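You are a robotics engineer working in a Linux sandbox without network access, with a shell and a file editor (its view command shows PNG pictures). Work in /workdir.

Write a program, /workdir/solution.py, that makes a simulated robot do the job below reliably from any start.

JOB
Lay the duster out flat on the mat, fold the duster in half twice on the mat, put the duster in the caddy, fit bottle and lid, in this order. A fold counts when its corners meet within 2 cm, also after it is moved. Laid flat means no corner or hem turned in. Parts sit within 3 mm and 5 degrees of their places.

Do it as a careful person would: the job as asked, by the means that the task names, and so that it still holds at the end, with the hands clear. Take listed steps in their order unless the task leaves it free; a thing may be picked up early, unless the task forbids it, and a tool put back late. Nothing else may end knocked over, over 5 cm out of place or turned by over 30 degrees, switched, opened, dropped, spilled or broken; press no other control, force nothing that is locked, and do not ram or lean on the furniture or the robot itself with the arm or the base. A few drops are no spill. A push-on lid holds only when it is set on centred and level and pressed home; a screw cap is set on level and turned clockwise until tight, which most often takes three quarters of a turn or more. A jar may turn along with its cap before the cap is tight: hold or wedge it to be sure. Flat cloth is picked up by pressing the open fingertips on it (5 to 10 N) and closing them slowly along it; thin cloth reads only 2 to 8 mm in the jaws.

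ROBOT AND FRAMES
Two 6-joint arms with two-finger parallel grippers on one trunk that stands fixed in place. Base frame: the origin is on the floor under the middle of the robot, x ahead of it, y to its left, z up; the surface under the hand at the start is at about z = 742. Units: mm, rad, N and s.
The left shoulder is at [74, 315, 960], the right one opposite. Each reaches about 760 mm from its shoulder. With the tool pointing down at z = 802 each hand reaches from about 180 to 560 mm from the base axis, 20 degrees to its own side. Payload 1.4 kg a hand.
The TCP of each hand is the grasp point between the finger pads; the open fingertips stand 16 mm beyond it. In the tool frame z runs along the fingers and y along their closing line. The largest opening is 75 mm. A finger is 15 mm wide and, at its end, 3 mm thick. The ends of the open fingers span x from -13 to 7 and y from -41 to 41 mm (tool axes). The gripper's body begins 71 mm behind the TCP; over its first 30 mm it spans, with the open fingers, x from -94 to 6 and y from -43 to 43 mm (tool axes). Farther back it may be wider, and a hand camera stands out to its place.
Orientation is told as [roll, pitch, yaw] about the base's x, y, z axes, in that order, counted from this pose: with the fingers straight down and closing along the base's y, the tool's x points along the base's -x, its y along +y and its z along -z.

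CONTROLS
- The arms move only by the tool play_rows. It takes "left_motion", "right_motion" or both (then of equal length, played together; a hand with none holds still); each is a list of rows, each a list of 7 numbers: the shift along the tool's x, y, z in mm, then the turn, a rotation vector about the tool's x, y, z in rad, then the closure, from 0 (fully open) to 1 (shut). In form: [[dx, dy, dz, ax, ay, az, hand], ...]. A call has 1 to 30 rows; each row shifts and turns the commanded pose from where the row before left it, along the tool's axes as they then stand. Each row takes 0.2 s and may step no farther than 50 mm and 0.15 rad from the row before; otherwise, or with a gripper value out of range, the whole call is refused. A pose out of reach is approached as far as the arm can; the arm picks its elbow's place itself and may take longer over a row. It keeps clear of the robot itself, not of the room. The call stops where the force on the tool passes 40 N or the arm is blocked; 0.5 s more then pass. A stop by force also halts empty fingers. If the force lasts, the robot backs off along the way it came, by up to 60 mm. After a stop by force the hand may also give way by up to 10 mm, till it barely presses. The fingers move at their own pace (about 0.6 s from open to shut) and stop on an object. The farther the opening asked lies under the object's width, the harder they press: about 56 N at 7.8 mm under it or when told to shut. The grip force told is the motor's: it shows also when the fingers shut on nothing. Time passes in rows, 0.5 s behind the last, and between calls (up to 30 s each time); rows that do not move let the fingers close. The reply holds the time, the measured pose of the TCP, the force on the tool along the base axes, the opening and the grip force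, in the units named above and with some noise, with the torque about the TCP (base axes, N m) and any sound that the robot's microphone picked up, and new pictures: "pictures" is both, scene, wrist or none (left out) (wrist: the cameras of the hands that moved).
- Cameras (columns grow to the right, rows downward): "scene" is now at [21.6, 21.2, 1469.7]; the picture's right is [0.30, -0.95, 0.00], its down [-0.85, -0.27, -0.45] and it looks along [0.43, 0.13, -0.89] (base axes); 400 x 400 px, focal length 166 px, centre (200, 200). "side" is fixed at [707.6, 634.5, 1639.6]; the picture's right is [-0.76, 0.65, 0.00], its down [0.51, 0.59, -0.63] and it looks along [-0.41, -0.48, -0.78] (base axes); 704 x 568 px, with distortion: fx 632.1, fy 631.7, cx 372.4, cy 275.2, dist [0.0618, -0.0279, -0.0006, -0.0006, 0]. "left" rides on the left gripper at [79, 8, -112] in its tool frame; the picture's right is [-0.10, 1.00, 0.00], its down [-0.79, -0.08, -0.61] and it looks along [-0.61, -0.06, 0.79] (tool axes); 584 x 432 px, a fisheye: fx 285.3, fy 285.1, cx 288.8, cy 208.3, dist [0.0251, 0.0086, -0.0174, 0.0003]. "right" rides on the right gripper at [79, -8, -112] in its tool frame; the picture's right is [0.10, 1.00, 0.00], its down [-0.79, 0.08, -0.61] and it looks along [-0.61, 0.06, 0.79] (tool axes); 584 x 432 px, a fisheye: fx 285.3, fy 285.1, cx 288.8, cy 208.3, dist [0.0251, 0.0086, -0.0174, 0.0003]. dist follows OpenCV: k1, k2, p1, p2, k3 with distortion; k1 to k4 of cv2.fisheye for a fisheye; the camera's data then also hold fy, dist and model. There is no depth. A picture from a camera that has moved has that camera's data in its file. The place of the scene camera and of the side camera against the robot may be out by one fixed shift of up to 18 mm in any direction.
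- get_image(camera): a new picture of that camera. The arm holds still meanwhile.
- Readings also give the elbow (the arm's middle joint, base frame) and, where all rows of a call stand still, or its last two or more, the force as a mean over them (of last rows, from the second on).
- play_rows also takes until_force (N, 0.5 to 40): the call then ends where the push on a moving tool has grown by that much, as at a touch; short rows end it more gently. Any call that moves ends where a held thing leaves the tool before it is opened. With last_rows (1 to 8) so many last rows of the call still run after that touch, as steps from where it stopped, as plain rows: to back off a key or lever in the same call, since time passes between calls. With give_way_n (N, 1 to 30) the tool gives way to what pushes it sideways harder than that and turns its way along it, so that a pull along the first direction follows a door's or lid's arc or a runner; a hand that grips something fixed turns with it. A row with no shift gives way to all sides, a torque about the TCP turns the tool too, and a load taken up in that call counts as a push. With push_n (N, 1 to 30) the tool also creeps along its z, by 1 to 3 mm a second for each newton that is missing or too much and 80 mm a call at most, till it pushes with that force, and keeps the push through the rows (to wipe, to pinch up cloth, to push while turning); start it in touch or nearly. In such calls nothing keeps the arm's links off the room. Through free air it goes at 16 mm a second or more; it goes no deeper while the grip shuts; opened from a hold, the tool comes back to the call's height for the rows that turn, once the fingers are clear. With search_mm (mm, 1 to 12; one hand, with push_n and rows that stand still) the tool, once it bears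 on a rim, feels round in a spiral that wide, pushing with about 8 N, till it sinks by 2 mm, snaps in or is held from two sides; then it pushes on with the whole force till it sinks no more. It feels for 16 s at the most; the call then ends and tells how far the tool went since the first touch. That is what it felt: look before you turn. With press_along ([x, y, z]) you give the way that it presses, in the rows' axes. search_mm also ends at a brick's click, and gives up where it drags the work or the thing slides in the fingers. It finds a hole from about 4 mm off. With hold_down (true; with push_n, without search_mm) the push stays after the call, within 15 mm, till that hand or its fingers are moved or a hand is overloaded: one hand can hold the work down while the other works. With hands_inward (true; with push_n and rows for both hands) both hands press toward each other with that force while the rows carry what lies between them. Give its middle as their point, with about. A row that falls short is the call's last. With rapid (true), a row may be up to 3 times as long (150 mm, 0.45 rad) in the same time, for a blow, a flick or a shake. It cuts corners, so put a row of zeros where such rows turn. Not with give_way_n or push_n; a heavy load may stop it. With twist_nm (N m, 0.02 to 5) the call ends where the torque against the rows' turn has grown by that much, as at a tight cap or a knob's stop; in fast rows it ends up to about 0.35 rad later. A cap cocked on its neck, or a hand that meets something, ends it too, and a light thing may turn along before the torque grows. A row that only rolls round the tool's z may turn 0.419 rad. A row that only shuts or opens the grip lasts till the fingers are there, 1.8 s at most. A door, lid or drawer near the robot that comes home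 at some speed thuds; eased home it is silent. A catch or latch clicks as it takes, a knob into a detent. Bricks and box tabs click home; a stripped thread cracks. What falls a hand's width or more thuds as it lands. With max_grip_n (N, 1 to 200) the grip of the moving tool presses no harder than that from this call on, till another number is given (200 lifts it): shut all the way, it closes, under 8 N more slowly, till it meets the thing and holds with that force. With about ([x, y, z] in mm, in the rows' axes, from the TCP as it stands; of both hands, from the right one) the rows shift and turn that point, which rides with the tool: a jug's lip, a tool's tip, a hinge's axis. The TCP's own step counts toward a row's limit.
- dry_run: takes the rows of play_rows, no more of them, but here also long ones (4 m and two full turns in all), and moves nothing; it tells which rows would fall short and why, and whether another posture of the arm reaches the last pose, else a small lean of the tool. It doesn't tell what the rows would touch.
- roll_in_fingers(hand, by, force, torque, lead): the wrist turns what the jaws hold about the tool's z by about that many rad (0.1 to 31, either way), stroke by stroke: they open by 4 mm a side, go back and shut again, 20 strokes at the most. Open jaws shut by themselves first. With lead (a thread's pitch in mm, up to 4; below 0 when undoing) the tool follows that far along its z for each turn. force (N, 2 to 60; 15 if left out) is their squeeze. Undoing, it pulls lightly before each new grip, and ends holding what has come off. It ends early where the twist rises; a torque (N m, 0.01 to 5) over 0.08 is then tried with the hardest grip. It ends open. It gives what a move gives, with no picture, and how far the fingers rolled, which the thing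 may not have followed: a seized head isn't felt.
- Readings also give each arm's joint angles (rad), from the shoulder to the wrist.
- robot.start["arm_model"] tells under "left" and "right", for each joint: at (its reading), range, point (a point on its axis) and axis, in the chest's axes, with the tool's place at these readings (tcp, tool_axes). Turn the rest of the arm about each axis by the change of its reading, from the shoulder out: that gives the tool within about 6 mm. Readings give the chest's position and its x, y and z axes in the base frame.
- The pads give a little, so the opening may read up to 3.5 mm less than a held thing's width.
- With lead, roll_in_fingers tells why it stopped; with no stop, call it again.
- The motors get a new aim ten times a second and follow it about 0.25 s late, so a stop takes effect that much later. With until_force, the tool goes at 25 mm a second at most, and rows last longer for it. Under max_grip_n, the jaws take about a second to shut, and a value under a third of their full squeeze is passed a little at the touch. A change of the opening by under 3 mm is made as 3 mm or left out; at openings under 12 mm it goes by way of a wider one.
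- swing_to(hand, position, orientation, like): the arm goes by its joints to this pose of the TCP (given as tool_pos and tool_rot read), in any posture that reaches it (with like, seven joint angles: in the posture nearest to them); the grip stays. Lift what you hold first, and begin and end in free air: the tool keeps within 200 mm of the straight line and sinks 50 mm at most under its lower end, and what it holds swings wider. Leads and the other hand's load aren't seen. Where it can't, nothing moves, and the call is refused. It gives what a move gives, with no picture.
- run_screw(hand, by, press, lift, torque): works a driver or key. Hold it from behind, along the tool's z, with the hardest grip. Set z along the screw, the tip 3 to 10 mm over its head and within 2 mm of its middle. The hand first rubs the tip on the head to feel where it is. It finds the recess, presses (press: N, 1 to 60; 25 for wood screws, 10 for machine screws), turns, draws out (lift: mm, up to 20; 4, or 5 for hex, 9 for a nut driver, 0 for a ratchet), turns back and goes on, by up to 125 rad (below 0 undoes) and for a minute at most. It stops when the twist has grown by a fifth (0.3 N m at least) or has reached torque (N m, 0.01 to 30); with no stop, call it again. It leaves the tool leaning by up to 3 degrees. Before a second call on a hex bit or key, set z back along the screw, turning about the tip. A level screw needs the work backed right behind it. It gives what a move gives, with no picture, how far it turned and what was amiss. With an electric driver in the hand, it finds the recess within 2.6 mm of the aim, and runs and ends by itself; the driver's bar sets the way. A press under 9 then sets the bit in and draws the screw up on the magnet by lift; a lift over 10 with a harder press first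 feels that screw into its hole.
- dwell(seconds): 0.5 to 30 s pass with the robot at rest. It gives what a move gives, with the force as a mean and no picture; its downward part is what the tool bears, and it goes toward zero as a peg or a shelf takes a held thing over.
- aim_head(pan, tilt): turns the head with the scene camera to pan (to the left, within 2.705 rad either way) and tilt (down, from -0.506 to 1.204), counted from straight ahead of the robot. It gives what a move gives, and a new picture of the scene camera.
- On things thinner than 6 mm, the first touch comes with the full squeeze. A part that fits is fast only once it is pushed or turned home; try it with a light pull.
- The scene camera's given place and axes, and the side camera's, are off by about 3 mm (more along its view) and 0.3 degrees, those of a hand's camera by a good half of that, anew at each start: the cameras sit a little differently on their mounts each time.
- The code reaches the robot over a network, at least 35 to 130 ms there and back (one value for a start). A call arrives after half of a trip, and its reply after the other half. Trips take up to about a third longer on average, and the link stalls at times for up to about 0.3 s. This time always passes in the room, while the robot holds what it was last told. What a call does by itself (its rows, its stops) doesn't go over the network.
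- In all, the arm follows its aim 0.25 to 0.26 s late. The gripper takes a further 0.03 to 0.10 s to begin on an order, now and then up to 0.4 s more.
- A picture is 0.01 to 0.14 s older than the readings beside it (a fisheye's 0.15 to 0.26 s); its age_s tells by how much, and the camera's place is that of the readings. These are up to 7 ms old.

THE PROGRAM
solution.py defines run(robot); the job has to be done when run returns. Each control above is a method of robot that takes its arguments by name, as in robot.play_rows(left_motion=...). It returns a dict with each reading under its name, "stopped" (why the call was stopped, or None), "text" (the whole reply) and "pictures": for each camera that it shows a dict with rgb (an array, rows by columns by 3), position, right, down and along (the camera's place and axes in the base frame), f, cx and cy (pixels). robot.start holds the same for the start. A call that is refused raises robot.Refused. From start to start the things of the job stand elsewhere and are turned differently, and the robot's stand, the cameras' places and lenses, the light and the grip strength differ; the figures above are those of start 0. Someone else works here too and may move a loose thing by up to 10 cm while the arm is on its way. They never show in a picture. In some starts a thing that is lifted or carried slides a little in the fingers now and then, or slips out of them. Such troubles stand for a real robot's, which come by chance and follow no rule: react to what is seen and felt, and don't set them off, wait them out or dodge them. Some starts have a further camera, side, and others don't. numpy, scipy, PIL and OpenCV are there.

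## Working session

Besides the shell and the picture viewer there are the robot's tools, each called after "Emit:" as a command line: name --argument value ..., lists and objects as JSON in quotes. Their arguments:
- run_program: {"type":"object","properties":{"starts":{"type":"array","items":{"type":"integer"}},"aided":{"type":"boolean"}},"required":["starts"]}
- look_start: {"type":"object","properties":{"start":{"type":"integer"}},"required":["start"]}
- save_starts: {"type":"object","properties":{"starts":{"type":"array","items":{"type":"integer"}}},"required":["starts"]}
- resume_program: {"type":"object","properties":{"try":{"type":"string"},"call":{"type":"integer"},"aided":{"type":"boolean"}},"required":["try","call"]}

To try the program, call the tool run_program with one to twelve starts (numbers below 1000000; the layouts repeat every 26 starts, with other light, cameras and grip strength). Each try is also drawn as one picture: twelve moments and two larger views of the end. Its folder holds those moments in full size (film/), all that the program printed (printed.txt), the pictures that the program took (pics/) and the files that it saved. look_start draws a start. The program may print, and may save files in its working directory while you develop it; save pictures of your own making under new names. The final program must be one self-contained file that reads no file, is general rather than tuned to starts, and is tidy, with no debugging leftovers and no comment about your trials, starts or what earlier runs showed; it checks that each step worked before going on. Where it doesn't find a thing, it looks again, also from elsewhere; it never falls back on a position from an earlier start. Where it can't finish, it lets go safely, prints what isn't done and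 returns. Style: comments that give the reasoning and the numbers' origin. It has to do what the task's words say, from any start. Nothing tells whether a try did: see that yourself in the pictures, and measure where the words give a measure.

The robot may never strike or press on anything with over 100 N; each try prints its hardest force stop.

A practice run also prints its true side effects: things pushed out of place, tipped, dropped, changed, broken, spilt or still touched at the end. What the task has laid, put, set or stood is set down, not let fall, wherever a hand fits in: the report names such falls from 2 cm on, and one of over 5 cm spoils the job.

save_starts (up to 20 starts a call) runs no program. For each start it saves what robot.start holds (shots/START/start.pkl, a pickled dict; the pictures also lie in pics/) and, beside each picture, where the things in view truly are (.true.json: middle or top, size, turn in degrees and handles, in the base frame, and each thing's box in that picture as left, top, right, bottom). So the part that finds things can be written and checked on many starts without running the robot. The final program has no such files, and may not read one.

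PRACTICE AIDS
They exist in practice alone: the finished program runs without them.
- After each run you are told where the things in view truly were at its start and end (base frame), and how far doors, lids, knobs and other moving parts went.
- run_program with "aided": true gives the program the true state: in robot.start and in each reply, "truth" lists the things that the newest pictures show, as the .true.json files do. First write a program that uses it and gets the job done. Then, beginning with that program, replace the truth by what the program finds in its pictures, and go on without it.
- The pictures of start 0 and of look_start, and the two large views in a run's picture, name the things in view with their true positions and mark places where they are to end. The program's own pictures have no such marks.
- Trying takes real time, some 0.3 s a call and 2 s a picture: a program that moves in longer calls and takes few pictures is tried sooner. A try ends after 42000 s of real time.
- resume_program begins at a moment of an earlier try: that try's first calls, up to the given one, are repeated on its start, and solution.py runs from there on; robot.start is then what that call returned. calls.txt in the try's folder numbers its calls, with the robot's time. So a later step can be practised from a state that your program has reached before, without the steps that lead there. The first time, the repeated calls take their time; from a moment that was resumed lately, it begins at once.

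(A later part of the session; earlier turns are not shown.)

View /workdir/v/a.png

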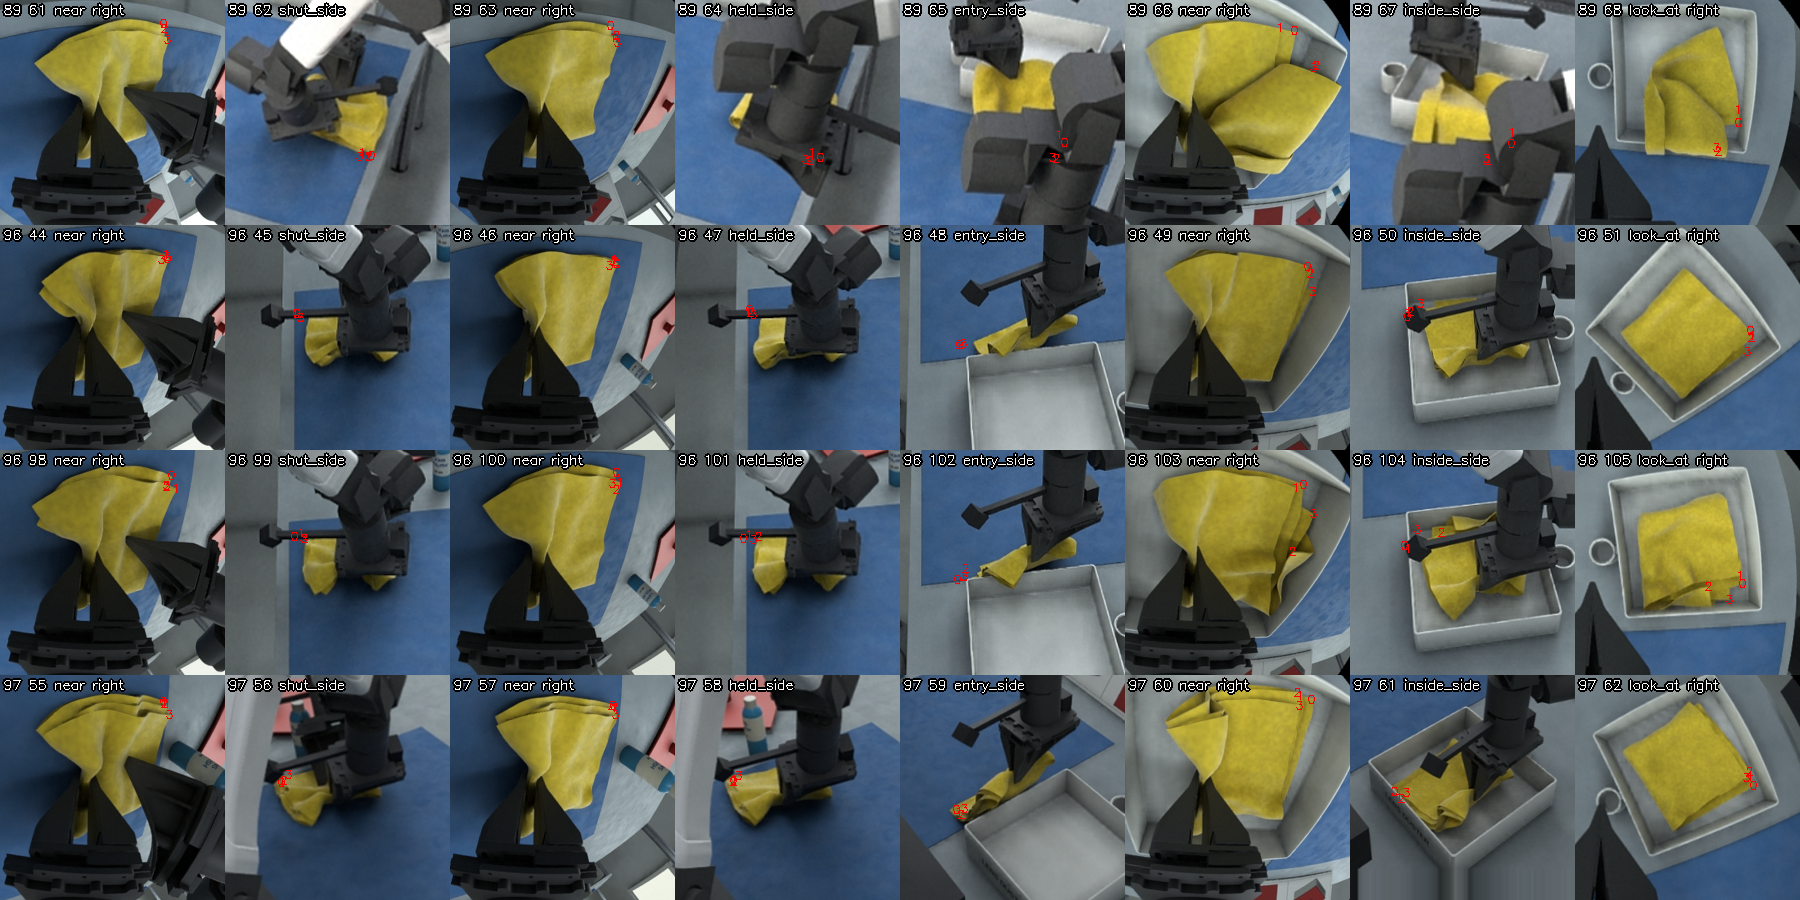

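```bash
cd /workdir; ls; cat build.sh; wc -l src/*.py
```

```text
av.py
build.sh
caldata.pkl
cz.py
e1.py
e10.py
e11.py
e12.py
e13.py
e14.py
e15.py
e17.py
e17b.py
e18.py
e18x.py
e19.py
e19all.py
e19r.py
e2.py
e20.py
e21.py
e22.py
e23.py
e3.py
e4.py
e5.py
e6.py
e7.py
e8.py
e9.py
ed.py
f1.py
f2.py
f3.py
f4.py
f5.py
f6.py
f7.py
fk.py
hs.py
hv.py
hw.py
hx.py
kin.py
ld.py
lg.sh
lib.py
lr.sh
mock.py
mont.py
mot0.py
mres.py
mres2.py
old
pics
pp.py
pv.py
q
rc.py
rr.py
runs
rv.py
shots
show_truth.py
sm.py
solution.py
src
start0
t1.py
t10.py
t11.py
t12.py
t13.py
t14.py
t15.py
t16.py
t17.py
t18.py
t19.py
t2.py
t20.py
t21.py
t22.py
t23.py
t24.py
t25.py
t26.py
t27.py
t28.py
t29.py
t3.py
t30.py
t31.py
t32.py
t33.py
t34.py
t35.py
t36.py
t37.py
t38.py
t39.py
t4.py
t40.py
t41.py
t42.py
t43.py
t44.py
t45.py
t46.py
t47.py
t48.py
t49.py
t5.py
t50.py
t51.py
t52.py
t53.py
t54.py
t55.py
t56.py
t57.py
t58.py
t59.py
t6.py
t60.py
t61.py
t7.py
t70.py
t71.py
t72.py
t73.py
t8.py
t80.py
t81.py
t9.py
t90.py
t91.py
t92.py
t93.py
t94.py
t95.py
t96.py
t97.py
t98.py
tr.py
v
vis.py
vw.py
vw2.py
x1.py
x2.py
x3.py
#!/bin/bash
cd /workdir
cat src/p[0-9]*.py | grep -v '#DEV$' > lib.py
if [ "$1" = dev ]; then cat src/p[0-9]*.py src/dev.py $2 > solution.py; else cp lib.py solution.py; fi
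python3 -c "import ast;ast.parse(open('solution.py').read());ast.parse(open('lib.py').read())"
   119 src/dev.py
   279 src/p01_geometry.py
   187 src/p02_camera.py
   472 src/p03_arm.py
   125 src/p04_looking.py
   205 src/p05_parts_sight.py
   180 src/p06_cloth_sight.py
   301 src/p07_pinching.py
   369 src/p08_opening.py
   491 src/p09_folding.py
   417 src/p10_parts_work.py
    38 src/p11_main.py
  3183 total
```

```bash
cd /workdir; cat src/p09_folding.py
```

```text
# ----------------------------------------------------------------------------
# Folding the duster and putting it away
#
# The first fold is draped: the duster is pinched on its middle line and lifted,
# so that its halves hang against each other, and is then laid down trailing.
# The strip that this gives would hang in flutes, so its end is laid over instead.
# ----------------------------------------------------------------------------

FOLD_BITE = 44.0
HANG = DUSTER / 2 - FOLD_BITE / 2       # what hangs below the jaws
SLANTS = [1.1, 1.27, 1.4]
# The strip's upper half is the inner one in the second fold, and comes out of that 15 mm ahead of the
# outer. If it starts short by half of that, neither end is out by more.
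LEAD = 7.0


class Drape(TwoHands):
    """The way in which both hands lift the duster by a fold and lay it down around `centre`.

    They turn it by about `slant`, so that the strip points away from the robot: only so can both get
    at its far end. It is drawn toward the side of the hand at that end, which then keeps its hold."""

    MOST = 2.4      # left to the last joint's end stop

    def __init__(self, rig, stances, centre, slant):
        super().__init__(stances)
        self.rig, self.centre, self.slant, self.far = rig, centre, slant, "left" if slant < 0 else "right"
        self.twist, self.way, across = wrap(slant + np.pi / 2 - self.line), -along(slant), along(slant + np.pi / 2)
        self.end = centre + (HANG - DUSTER / 4) * self.way
        self.strip = Square(centre, heading(self.way), (DUSTER / 4 - 2, DUSTER / 2))
        # The run is as long as the room allows; what it has beyond HANG drags the hems straight.
        for self.run in range(240, 150, -10):
            self.start = self.end - self.run * self.way
            hems = self.start + np.outer((1, -1), across) * (self.width / 2 + 20)
            if rig.floor.outside(hems).max() < 20 and hems[:, 0].min() > 235:
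                break

    def held(self, middle, height, share=1.0, swing=0.0):
        return {hand: Stance(s.tips, s.yaw, self.stances[hand].pitch, self.stances[hand].roll).swung(-swing * self.way).eased(hand)
                for hand, s in self.over(middle, height, share * self.twist, self.width + 2).items()}

    def lifting(self):
        return [(self.held(self.middle, height, 0), 16) for height in (90, HANG + 40)]

    def laying(self):
        return [(self.held(self.middle + share * (self.start - self.middle), HANG + 30, share), 24) for share in (0.33, 0.67, 1)] + \
            [(self.held(self.start + 70 * self.way, HANG - 20), 20), (self.held(self.end - 35 * self.way, 26, 1, 0.3), 20),
             (self.held(self.end, 13, 1, 0.3), 12)]

    def cost(self):
        """Of turning the hands against the cloth, leaning them, coming near things, and a short run."""
        cost = (240 - self.run) / 100
        for stances in (self.held(self.start, HANG + 30), self.held(self.end + 30 * self.way, 13)):
            leans = [stance.lean(hand) for hand, stance in stances.items()]
            if None in leans or min(body_gap(hand, inverse(hand, *s.leant(hand, lean))[0])
                                    for (hand, s), lean in zip(stances.items(), leans)) < 0:
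                return np.inf
            cost += sum(leans) + max(-self.rig.stance_gap(stances), 0) / 10
            cost += sum(abs(wrap(s.yaw - self.stances[hand].yaw - self.twist)) for hand, s in stances.items())
        return cost

    def perform(self):
        rig = self.rig
        say('drape', self.centre, 'twist', self.twist, 'way', self.way * 100, 'run', self.run, 'width', self.width, 'cost', float(self.cost())) #DEV
        rig.line(*self.lifting(), still=2)
        dev_look(rig, [], 'draped') #DEV
        if len(holding(rig)) < 2:
            raise Failed("the duster slipped out of the jaws")
        rig.line(*self.laying(), still=1)
        rig.settle(SIDE, tries=1)
        dev_look(rig, SIDE, 'laid') #DEV
        self.release(OTHER[self.far])

    def release(self, hand):
        """The ridge that was in the jaws still stands; the rear finger tips it over forward."""
        rig = self.rig
        rig.grip({hand: 26}, still=1)
        rig.line(*[(rig.shifted([hand], at(onward * self.way, up)), step) for onward, up, step in ((42, 0, 10), (44, 45, 20), (-30, 90, 30))])
        rig.arms[hand].grip = None


def folded(duster, way, folds):
    """The rectangle of a duster with so many neat folds, its first axis toward the last one; else None.

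    The layers can't be told apart from above, but where two corners miss each other, the outline
    is longer by half as much, or no rectangle."""
    box = duster.rectangle(way)
    stray = box.outside(duster.border)
    excess = 2 * box.half - ((143, 293), (143, 143))[folds - 1]
    dev_fold(DEV['rig'], duster, box, stray) #DEV
    return box if excess.min() > -12 and excess.max() < 20 and -30 < stray.min() and stray.max() < 16 else None


def strain(rig, stances):
    """How awkward {hand: stance} is: leans and turned-back yaws in rad, and more where room is short."""
    cost, angles = 0.0, {}
    for hand, stance in stances.items():
        eased = stance.eased(hand)
        lean = eased.lean(hand)
        if lean is None:
            return np.inf
        angles[hand] = inverse(hand, *eased.leant(hand, lean))[0]
        room = rig.room_gap(hand, angles[hand])
        cost += lean + abs(wrap(eased.yaw - stance.yaw)) + max(14 - room, 0) / 25 + max(-room, 0) / 3
    return cost + max(-rig.arms_gap(angles), 0) / 4


def easiest(rig, options):
    """Of options (cost, {hand: stance}, ...), the one of least cost and strain, as (both together, its index)."""
    best = np.inf, 0
    for index in np.argsort([option[0] for option in options]):
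        cost, *steps = options[index]
        if cost >= best[0]:
            break
        for stances in steps:
            cost += strain(rig, stances) / len(steps) if cost < best[0] else 0
        best = min(best, (cost, index))
    return best


def standing_corner(view, guess, hem, down):
    """Where a picture shows the corner of an upright piece of cloth near this guess; None if it doesn't.

    Its edges run about along `hem` and `down` from it. The depth is taken from their plane."""
    uv = view.project([guess, guess + 10 * hem, guess + 10 * down])
    out, radius = -unit(unit(uv[1] - uv[0]) + unit(uv[2] - uv[0])), view.focal[0] * 42 / norm(guess - view.p)
    pixels = np.vstack([np.argwhere(part)[:, ::-1] for part in blobs(view.yellow(), 300)] + [uv[:1] - radius * out])
    pixels = pixels[np.linalg.norm(pixels - uv[0], axis=1) < radius + 1]
    tip = pixels[np.argmax(pixels @ out)] + out
    ray, normal = view.rot @ view.rays(tip)[0], np.cross(hem, down)
    return view.p + ray * ((guess - view.p) @ normal) / (ray @ normal) if norm(tip - uv[0]) < radius - 3 else None


class Doubling:
    """The way in which the strip's far end is laid over onto its near end.

    A new pinch would take only the top layer. But the `first` hand still holds the closed edge, from
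    which both layers hang alike, and lifts it over the diagonal. That stands both hems on edge,
    and the `second` hand takes them by their faces beside the open corner."""

    ASTRIDE, SLIDING = 64.0, 14.0   # the second hand's openings
    CATCH = 48.0, 25.0              # where it comes astride: from the corner, and over the hems
    HOLD = 22.0, 19.0               # where it shuts
    RISE = 14.0                     # by this the corner rises in between
    BEYOND = -8.0                   # the outer layer has the longer way round the fold, and ends 9 mm behind the inner
    ARC = [(-0.35, 0.68), (0.05, 0.85), (0.45, 0.68), (0.78, 0.36), (1, 0)]     # a little inside the taut circle

    def __init__(self, rig, strip):
        self.rig, self.first = rig, "left" if strip.axes[0][1] > 0 else "right"
        self.second, (self.width, self.length) = OTHER[self.first], 2 * strip.half
        self.across, self.way = strip.axes[0], -np.sign(strip.axes[1][0]) * strip.axes[1]
        self.origin = strip.centre - (self.length * self.way + self.width * self.across) / 2
        self.corner, self.end = self.place(7, 2, 17), self.place(self.length, 0, 0)
        self.diagonal, self.onward = unit(self.way + self.across), at(unit(self.way - self.across), 0)
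        # The hems are then just taut and upright. Any higher, and the inner one would fall away from the outer.
        self.lifted = Stance(self.place(86, self.width - 83, 101), heading(-self.diagonal), 0.88)
        cost, stance, _ = self.astride(self.corner)
        hem = self.hem_from(self.corner)[0]
        self.hold = self.HOLD
        # The hems slope when they are gripped. Unless that hand then brings them level, the open edge sags in a flute.
        leans = [lean for lean in product((0.6, 0.75, 0.9), (0, 0.15, 0.3), (0.7, 0.55, 0.4, 0.25, 0.1)) if sum(lean[:2]) > 0.7]
        more, index = easiest(rig, [(np.abs(np.subtract(lean, (0.6, stance.pointing() @ hem, 0.7))) @ (0.3, 2, 0.6),
                                     self.carried(lean, 1, 0), self.carried(lean, *self.ARC[2])) for lean in leans])
        self.lean, self.cost = leans[index], cost + more

    def place(self, onward, across, height):
        """Counted from the far end's open corner."""
        return at(self.origin + onward * self.way + across * self.across, MAT_Z + height)

    def for_second(self, options):
        cost, index = easiest(self.rig, [(cost, {self.first: self.lifted, self.second: stance}) for cost, stance in options])
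        return cost, options[index][1]

    def watching(self):
        """The second hand looks at the face of the lifted end."""
        return self.for_second([(back / 200 + height / 100 - pitch, Stance(self.place(back, -back, height), heading(self.across - self.way), pitch))
                                for back, height, pitch in product((35, 55, 75), (65, 90), (0.55, 0.4, 0.25))])[1]

    def hem_from(self, corner):
        """The ways along the standing hems, and from them down into the cloth."""
        hem, diagonal = unit(self.lifted.tips - corner), at(self.diagonal, 0)
        return hem, unit(diagonal - hem * (hem @ diagonal))

    def astride(self, corner):
        """The second hand's stances about the hems and beside the risen corner, as (cost, the one, the other)."""
        (hem, down), options, back = self.hem_from(corner), [], np.sign(cross2(self.way, self.across))
        rise = self.RISE * (self.onward + UP)
        places = corner + np.dot(self.CATCH, (hem, down)) - 5 * self.onward, corner + rise + np.dot(self.HOLD, (hem, down))
        for off, pitch, roll in product((0.2, 0.45, 0.7), (0.7, 0.55, 0.4), (0.15, 0.25)):
            stances = [Stance(tips, heading(self.diagonal) + back * off, pitch, back * roll).eased(self.second) for tips in places]
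            # It must not turn while it slides, so it leans for the farther place from the start.
            lean, stance = max(((stance.lean(self.second) or 0, stance) for stance in stances), key=lambda pair: pair[0])
            rot = stance.leant(self.second, lean)[1]
            catch, hold = (stance_of(tips - rot @ (-3, 0, TIP), rot) for tips in places)
            cost = 1.5 * np.arccos(min(abs(rot[:, 1] @ self.onward), 1)) + 1.5 * abs(rot[:, 2] @ hem) + 3 * abs(rot[2, 1])
            options.append((cost, {self.first: self.lifted, self.second: catch}, {self.first: self.lifted.moved(rise), self.second: hold}))
        cost, index = easiest(self.rig, options)
        return cost, options[index][1][self.second], options[index][2]

    def carried(self, lean, onward, up):
        """Both hands at a point of the arc, which is told in radii from the new fold.

        The roll in the first hand's jaws ends up pointing the other way, so that hand makes half a turn, as far as it can."""
        stances = {}
        for hand, (across, held), inward in zip((self.first, self.second), ((self.width - 17, 15), self.hold),
                                                (-lean[0] * self.across, lean[1] * self.across)):
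            radius = self.length / 2 - held
            tips = self.end[:2] + (onward * radius + max(onward, 0) * self.BEYOND - self.length / 2) * self.way + across * self.across
            yaw = wrap(heading(inward if hand == self.first else self.across) - bearing(hand, tips)) - (hand == self.first) * SIDE[hand] * onward * np.pi / 2
            stance = Stance(at(tips, MAT_Z + 18 + up * (radius - 12)), bearing(hand, tips) + np.clip(yaw, -1.85, 1.85))
            stances[hand] = stance.swung(inward - (hand == self.second) * lean[2] * max(onward, 0) * self.way)
        return stances

    def take_hems(self):
        """The second hand finds the standing corner, and shuts on the hems beside it."""
        rig, arm = self.rig, self.rig.arms[self.second]
        rig.line(({self.second: self.watching()}, 25), still=3)
        corner = standing_corner(rig.look(self.second), self.corner, *self.hem_from(self.corner))
        dev_at(self, 'lifted', [], corner) #DEV
        if corner is None:
            return False
        (hem, down), (cost, stance, risen) = self.hem_from(corner), self.astride(corner)
        if cost > 6:
            return False
        arm.grip, above = Grip(None, stance, self.ASTRIDE, np.zeros(2), cost), {self.second: stance.moved(-62 * down)}
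        rig.line((above, 22), still=1)
        rig.line(({self.second: stance.moved(-24 * down)}, 14), ({self.second: stance}, 10), still=1)
        rig.settle([self.second], tries=2)
        dev_at(self, 'astride', [self.second], 'err', (arm.tips() - stance.tips).round().tolist(), 'cost', float(cost), 'level', float(arm.pose()[1][:, 2] @ hem), 'askew', float(np.arccos(abs(arm.pose()[1][:, 1] @ np.cross(hem, down)))), 'roll', float(arm.pose()[1][2, 1])) #DEV
        # Between the nearly shut jaws the layers can't fall apart, so the first hand can draw the corner up clear of the strip.
        rig.rub({self.second: 5 * self.onward}, {self.second: self.SLIDING}, 0, 5)
        dev_at(self, 'loose', []) #DEV
        rig.line((risen, 5), still=1)
        rig.settle(SIDE, tries=2)
        corner = corner + rig.arms[self.first].tips() - self.lifted.tips
        self.hold = (arm.tips() - corner) @ hem, (arm.tips() - corner) @ down
        dev_at(self, 'slid', [self.second], np.array(self.hold)) #DEV
        rig.grip({self.second: 0})
        dev_at(self, 'shut', []) #DEV
        if self.second in holding(rig) and arm.width < 6:   # more than that is a wad
            return True
        rig.grip({self.second: self.ASTRIDE / 2})
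        rig.line(({**above, self.first: self.lifted}, 14))
        rig.grip({self.second: self.ASTRIDE})
        arm.grip = None
        return False

    def perform(self):
        rig = self.rig
        say('doubling', self.first, 'cost', float(self.cost), 'lean', self.lean, 'origin', self.origin, 'way', self.way * 100) #DEV
        rig.arms[self.second].closure = 1 - self.ASTRIDE / OPENING
        rig.swing({self.second: self.watching()})
        dev_at(self, 'before', []) #DEV
        low = rig.arms[self.first].stance
        half_way = {self.first: Stance(self.place(45, self.width - 48, 60), heading(-self.across - 2 * self.way), 0.55)}
        rig.line((half_way, 14), ({self.first: self.lifted}, 14), still=1)
        rig.settle([self.first], tries=2)
        if not any(self.first in holding(rig) and self.take_hems() for _ in range(2)):
            rig.line(({self.second: self.watching()}, 25))
            rig.line((half_way, 14), ({self.first: low}, 12))
            let_go(rig, [self.first], 10)
            raise Failed("the hand got no hold on both hems")
        legs = [(self.carried(self.lean, *point), 15) for point in self.ARC]
        rig.line(*legs[:2], still=3)
        if len(holding(rig)) < 2:
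            raise Failed("the duster slipped out of the jaws")
        # The pinch has shifted the strip a little, so its near corner is looked for anew.
        corners = [c.tip for c in Sighting(rig.look(self.second), self.end, 80).corners
                   if c.out @ unit(self.way - self.across) > 0.75 and norm(c.tip - self.end) < 45]
        self.end = min(corners, key=lambda tip: norm(tip - self.end), default=self.end)
        dev_at(self, 'top', [], len(corners), self.end) #DEV
        rig.line(*[(self.carried(self.lean, *point), step) for point, step in zip(self.ARC[2:], (15, 12, 8))], still=1)
        rig.settle(SIDE, tries=2)
        dev_at(self, 'laid', [self.second]) #DEV
        # What stood in the jaws springs forward and flat as they make way.
        rig.grip(dict.fromkeys(SIDE, 26), still=1)
        rig.line((rig.shifted(SIDE, at(28 * self.way, 8)), 8), (rig.shifted(SIDE, at(24 * self.way, 90)), 25))
        for arm in rig.arms.values():
            arm.grip = None


def fold_grips(rig, duster):
    """Grips on the middles of the side hems. Both hands face right, so that they can turn on with the duster.

    Jaws that are turned against a hem shift the two halves along the fold as they shut. That makes
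    up for any shear that the duster has, and gives the upper half its LEAD."""
    near_right, far_right, far_left, near_left = duster.quad(duster.rectangle(rig.floor.axes[0]))
    middles = {"left": (near_left + far_left) / 2, "right": (near_right + far_right) / 2}
    fold, choices = unit(middles["left"] - middles["right"]), []
    shear = (far_left - near_left + far_right - near_right) @ fold / 2
    for hand, side in SIDE.items():
        spot, grips = Spot(middles[hand], side * fold), {}
        for skew in np.arange(-0.5, 0.51, 0.05):
            stance = stance_at(rig, hand, at(middles[hand] - (15 + 12 * abs(skew)) * spot.out, MAT_Z), heading(-fold) + skew)
            if stance:
                grips[np.sin(skew) * FOLD_BITE] = Grip(spot, stance, FOLD_BITE, np.zeros(2), (stance.pitch / 0.25)**2)
        choices.append(grips.items())
    # What the two hands differ by stays as slack in the lower half.
    pairs = [(((shear - (a + b) / 2 - LEAD) / 4)**2 + ((a - b) / 18)**2 + left.cost + right.cost, a, b, left, right)
             for (a, left), (b, right) in product(*choices)]
    if not pairs:
        raise Failed("the duster's hems are out of reach")
    best = min(pairs, key=lambda pair: pair[0])
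    say('SKEW shear', float(shear), 'shifts', float(best[1]), float(best[2]), 'lead', float(shear - (best[1] + best[2]) / 2), 'pitch', best[3].stance.pitch, best[4].stance.pitch) #DEV
    return dict(zip(SIDE, best[3:]))


def plan_drape(rig, grips):
    """The drape from these grips that leaves the second fold easy."""
    drapes, best = [], (np.inf, None)
    for slant in rig.floor.yaw + np.array(SLANTS):
        extent = DUSTER / 2 * np.abs(left_of(along(slant))) + DUSTER / 4 * np.abs(along(slant))
        for centre in {tuple(rig.floor.nearest(wish, extent - 5).round()) for wish in product((415, 430, 445), (-110, -50, 0, 50, 110))}:
            drape = Drape(rig, {hand: grip.stance for hand, grip in grips.items()}, np.array(centre), slant)
            drapes.append((drape.cost(), drape))
    for cost, drape in sorted(drapes, key=lambda pair: pair[0]):
        if cost + 2 < best[0]:    # no second fold comes cheaper than that
            best = min(best, (cost + Doubling(rig, drape.strip).cost, drape), key=lambda pair: pair[0])
    if best[1] is None:
        raise Failed("there is no room to fold the duster")
    say('plan', float(best[0]), [(h, g.stance.tips, round(g.stance.yaw, 2), round(g.stance.pitch, 1)) for h, g in grips.items()]) #DEV
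    return best[1]


def fold_twice(rig, duster):
    """Both hands fold the flat duster; gives the packet as it should now lie."""
    grips = fold_grips(rig, duster)
    plan = plan_drape(rig, grips)
    if len(pinch(rig, grips)) < 2:
        raise Failed("the hands got no hold on the duster's hems")
    drape = Drape(rig, {hand: arm.stance for hand, arm in rig.arms.items()}, plan.centre, plan.slant)
    drape.perform()
    views = look_at(rig, [OTHER[drape.far]], spread_over(drape.strip, MAT_Z), 320) + [rig.look(drape.far)]
    duster = Duster(views, drape.centre)
    duster.border = duster.border[np.linalg.norm(duster.border - rig.arms[drape.far].tips()[:2], axis=1) > 70]
    strip = folded(duster, drape.way, 1)
    save_state(rig, '1_%d' % DEV['calls']) #DEV
    if strip is None or drape.far not in holding(rig):
        drape.release(drape.far)
        raise Failed("the first fold is not neat")
    doubling = Doubling(rig, strip)
    doubling.perform()
    return Square(doubling.place(0.75 * doubling.length, doubling.width / 2, 0), heading(-doubling.way), DUSTER / 4)


def gather_edge(rig, packet):
    """The right hand takes the folded duster by its closed edge, while a left fingertip holds it down.

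    One finger stands on the top layer, and the other is drawn to it along the mat, so that every layer rises between them."""
    arm, out, bite, force = rig.arms["right"], -packet.axes[1], 72, 5
    edge = packet.place((0, -packet.half[1]))

    def stance(width):
        roll = np.arcsin(12 / max(width, 28))     # the four layers are 12 mm thick
        return Stance(at(edge - (bite - 9) * out, MAT_Z) + width / 2 * at(np.cos(roll) * out, np.sin(roll)), packet.yaw, 0, roll)

    stops = {Stance(at(edge - 100 * out, MAT_Z + 12), packet.yaw + off).swung(lean * out): abs(lean - 0.6) + 0.2 * abs(off)
             for lean, off in product((0.45, 0.6, 0.75, 0.9), (0, 0.5, -0.5, 1))}
    cost, index = easiest(rig, [(cost, *({"left": stop, "right": stance(width)} for width in (bite, 8))) for stop, cost in stops.items()])
    stop, spot = [*stops][index], Spot(edge, out, raised=True)
    say('backstop', float(cost), stop.tips, stop.yaw, stop.pitch, stop.roll) #DEV
    rig.arms["left"].closure, arm.closure, arm.grip = 1.0, 1 - bite / OPENING, Grip(spot, stance(bite), bite, np.zeros(2), 0)
    rig.swing({"left": stop.moved(60 * UP), "right": stance(bite).moved(at(10 * out, 70))}, still=3)
    if find_again(rig.look("right"), spot) is None:
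        raise Failed("the duster is no longer where it was")
    rig.line(({"left": stop.moved(14 * UP), "right": stance(bite).moved(12 * UP)}, 20), still=1)
    rig.settle(SIDE, tries=2)
    rig.line(({"left": stop, "right": stance(bite)}, 7))
    rig.press(["left"], PRESS, still=0)
    commands = []
    for row, width in enumerate((bite, bite, bite, 65, 57, 50, 42, 33, 25, 16, 0, 0)):
        arm.stance, friction = stance(max(width, 8)), 0.7 * (width < bite)
        angles = arm.pushing(arm.stance.pose("right"), force * at(-friction * out, -1), (-3, -max(width, 8) / 2, TIP))
        commands.append((angles + (0, 0, 0, 0, 0, 0.002 * (row % 2)), 1 - width / OPENING))    # see Rig.rub
    rig.play({"right": commands}, still=2)
    dev_pk(rig, 'shut', ['right'], out) #DEV
    rise(rig, ["left"])
    if "right" not in holding(rig) or arm.width < 3:    # that would be the top layer alone
        let_go(rig, ["right"], 0)
        raise Failed("the hand got no hold on the folded duster")
    rig.line((rig.shifted(["right"], at(20 * out, 16)), 8))
    park(rig, ["left"])


def put_away(rig, packet):
    """Takes the folded duster by its closed edge, and trails it over the caddy's rim.

    Held there, its layers can neither slide nor swing on each other. Hanging free
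    it would droop and lose its shape, so its tail stays down all the way."""
    hand, caddy, out, way = "right", rig.caddy, -packet.axes[1], -rig.caddy.axes[1]
    dev_pk(rig, 'before', [], out) #DEV
    gather_edge(rig, packet)
    dev_pk(rig, 'held', [hand], out) #DEV
    # Its corners lag behind the turn, toward the robot.
    stance, middle = rig.arms[hand].stance, caddy.place((8, 0))
    start, entry, share = stance.tips[:2], middle - (RIM_HALF + 10) * way, np.linspace(0, 1, 13)[1:, None]
    pull = 0.25 * norm(entry - start)
    curve = (1 - share)**2 * (start + share * (2 * start + 3 * pull * out)) + share**2 * ((3 - 2 * share) * entry - 3 * (1 - share) * pull * way)
    tail, legs = start - 70 * out, []
    for place in [*curve, *np.linspace(entry, middle + 27 * way, 10)[1:]]:
        ahead = unit(place - tail)
        tail, past = place - 70 * ahead, (place - middle) @ way + RIM_HALF
        z = np.interp(past, (-130, -30, 35, 80, 107, 123), (765, 818, 818, 798, 772, 757))
        legs.append(({hand: Stance(at(place, z), wrist_yaw(hand, place, stance.yaw + wrap(heading(ahead) - heading(out))))}, 12))
    rig.line(*legs[:12], still=1); dev_pk(rig, 'entry', [], way); legs = legs[12:] #DEV
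    rig.line(*legs, still=1)
    dev_pk(rig, 'inside', [hand], way) #DEV
    if hand not in holding(rig):
        raise Failed("the duster slipped out of the jaws")
    if DEV['V'].get('smooth'): rig.rub({hand: at(28 * way, -2)}, {hand: 64}, 2.5, 7); rise(rig, [hand]); return way #DEV
    rig.rub({hand: at(6 * way, 2)}, {hand: 24}, 0, 3)
    rig.line((rig.shifted([hand], at(6 * way, 14)), 8), (rig.shifted([hand], 110 * UP), 30))
    rig.arms[hand].grip = None
    return way


def smooth_in_caddy(rig, duster):
    """A fingertip draws the loose corners a little toward the caddy's corner, which spreads the ridge that the jaws have left."""
    arm, caddy = rig.arms["right"], rig.caddy
    way = unit(caddy.axes[1] - caddy.axes[0])
    corner = duster.border[np.argmax(duster.border @ way)]
    start, shift = caddy.nearest(corner - 30 * way, 26), caddy.nearest(corner + 30 * caddy.axes[1], 14) - corner
    stance = Stance(at(start, FLOOR_Z + 11), wrist_yaw("right", start, heading(-way))).swung(0.15 * way)
    say('SMOOTH', caddy.local(corner), caddy.local(corner + shift)) #DEV
    rig.swing({"right": stance.raised_to(RIM_Z + 50)})
    rig.line(({"right": stance.moved(14 * UP)}, 20), still=1)
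    rig.settle(["right"], tries=1)
    rig.line(({"right": stance}, 10))
    rig.press(["right"], 5)
    rig.slide([{"right": shift}], 5, 0.3, exact=True)
    rise(rig, ["right"])


def look_into_caddy(rig):
    view = look_at(rig, ["right"], spread_over(rig.caddy, 770), 330)[0]
    return view, Duster([view], rig.caddy.centre, 200)


def lies_in_caddy(rig, way):
    """Still folded, and wholly below and within the rim, so that the lid will fit."""
    view, duster = look_into_caddy(rig)
    dev_pk(rig, 'free', [], way) #DEV
    smooth_in_caddy(rig, duster)
    view, duster = look_into_caddy(rig)
    at_rim = view.on_plane(view.project(np.c_[duster.border, np.full(len(duster.border), CLOTH_Z)]), RIM_Z)
    say('in caddy', float(rig.caddy.outside(at_rim).max())) #DEV
    dev_pk(rig, 'after', [], way) #DEV
    return folded(duster, way, 2) is not None and rig.caddy.outside(at_rim).max() < 2


def stow_duster(rig):
    """Opens, folds and stows the duster. Each step starts from a new look, and a fold that is not neat is undone."""
    opener, work = Opener(rig), work_square(rig)
    packet, strayed, misses = None, False, 0
    packet = DEV.pop('resume', None) #DEV
    for _ in range(70):
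        try:
            expected, packet = packet, None
            if expected:
                park(rig, ["left"])
                locate_caddy(rig)
            square = Square(expected.centre, expected.yaw, 100) if expected else Square(work.centre, work.yaw, work.half + 30)
            duster = None if strayed else survey(rig, SIDE, square, 320 if expected else 420)
            if duster is None or rig.mat.outside(duster.centre) > 0:
                strayed = False
                fetch(rig)
                continue
            packet = folded(duster, expected.axes[0], 2) if expected and misses < 3 else None
            misses = misses + 1 if packet else 0
            if not packet: dev_round(rig, duster) #DEV
            if expected and not packet and DEV.get('once'): raise TimeUp() #DEV
            if packet or opener.is_done(duster): save_state(rig, '%d_%d' % (2 * bool(packet), DEV['calls'])) #DEV
            if packet:
                way = put_away(rig, packet)
                if lies_in_caddy(rig, way):
                    return
                if DEV.get('once'): raise TimeUp() #DEV
                packet, strayed = None, True
            elif opener.is_done(duster):
                opener = Opener(rig)
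                packet = fold_twice(rig, duster)
            else:
                opener.step(duster)
        except Failed as failure:
            print("while handling the duster:", failure)
            say('FAILED', failure) #DEV
            if DEV.get('once'): raise TimeUp() #DEV
            retreat(rig)
    raise Failed("the duster is not folded and in the caddy")
```

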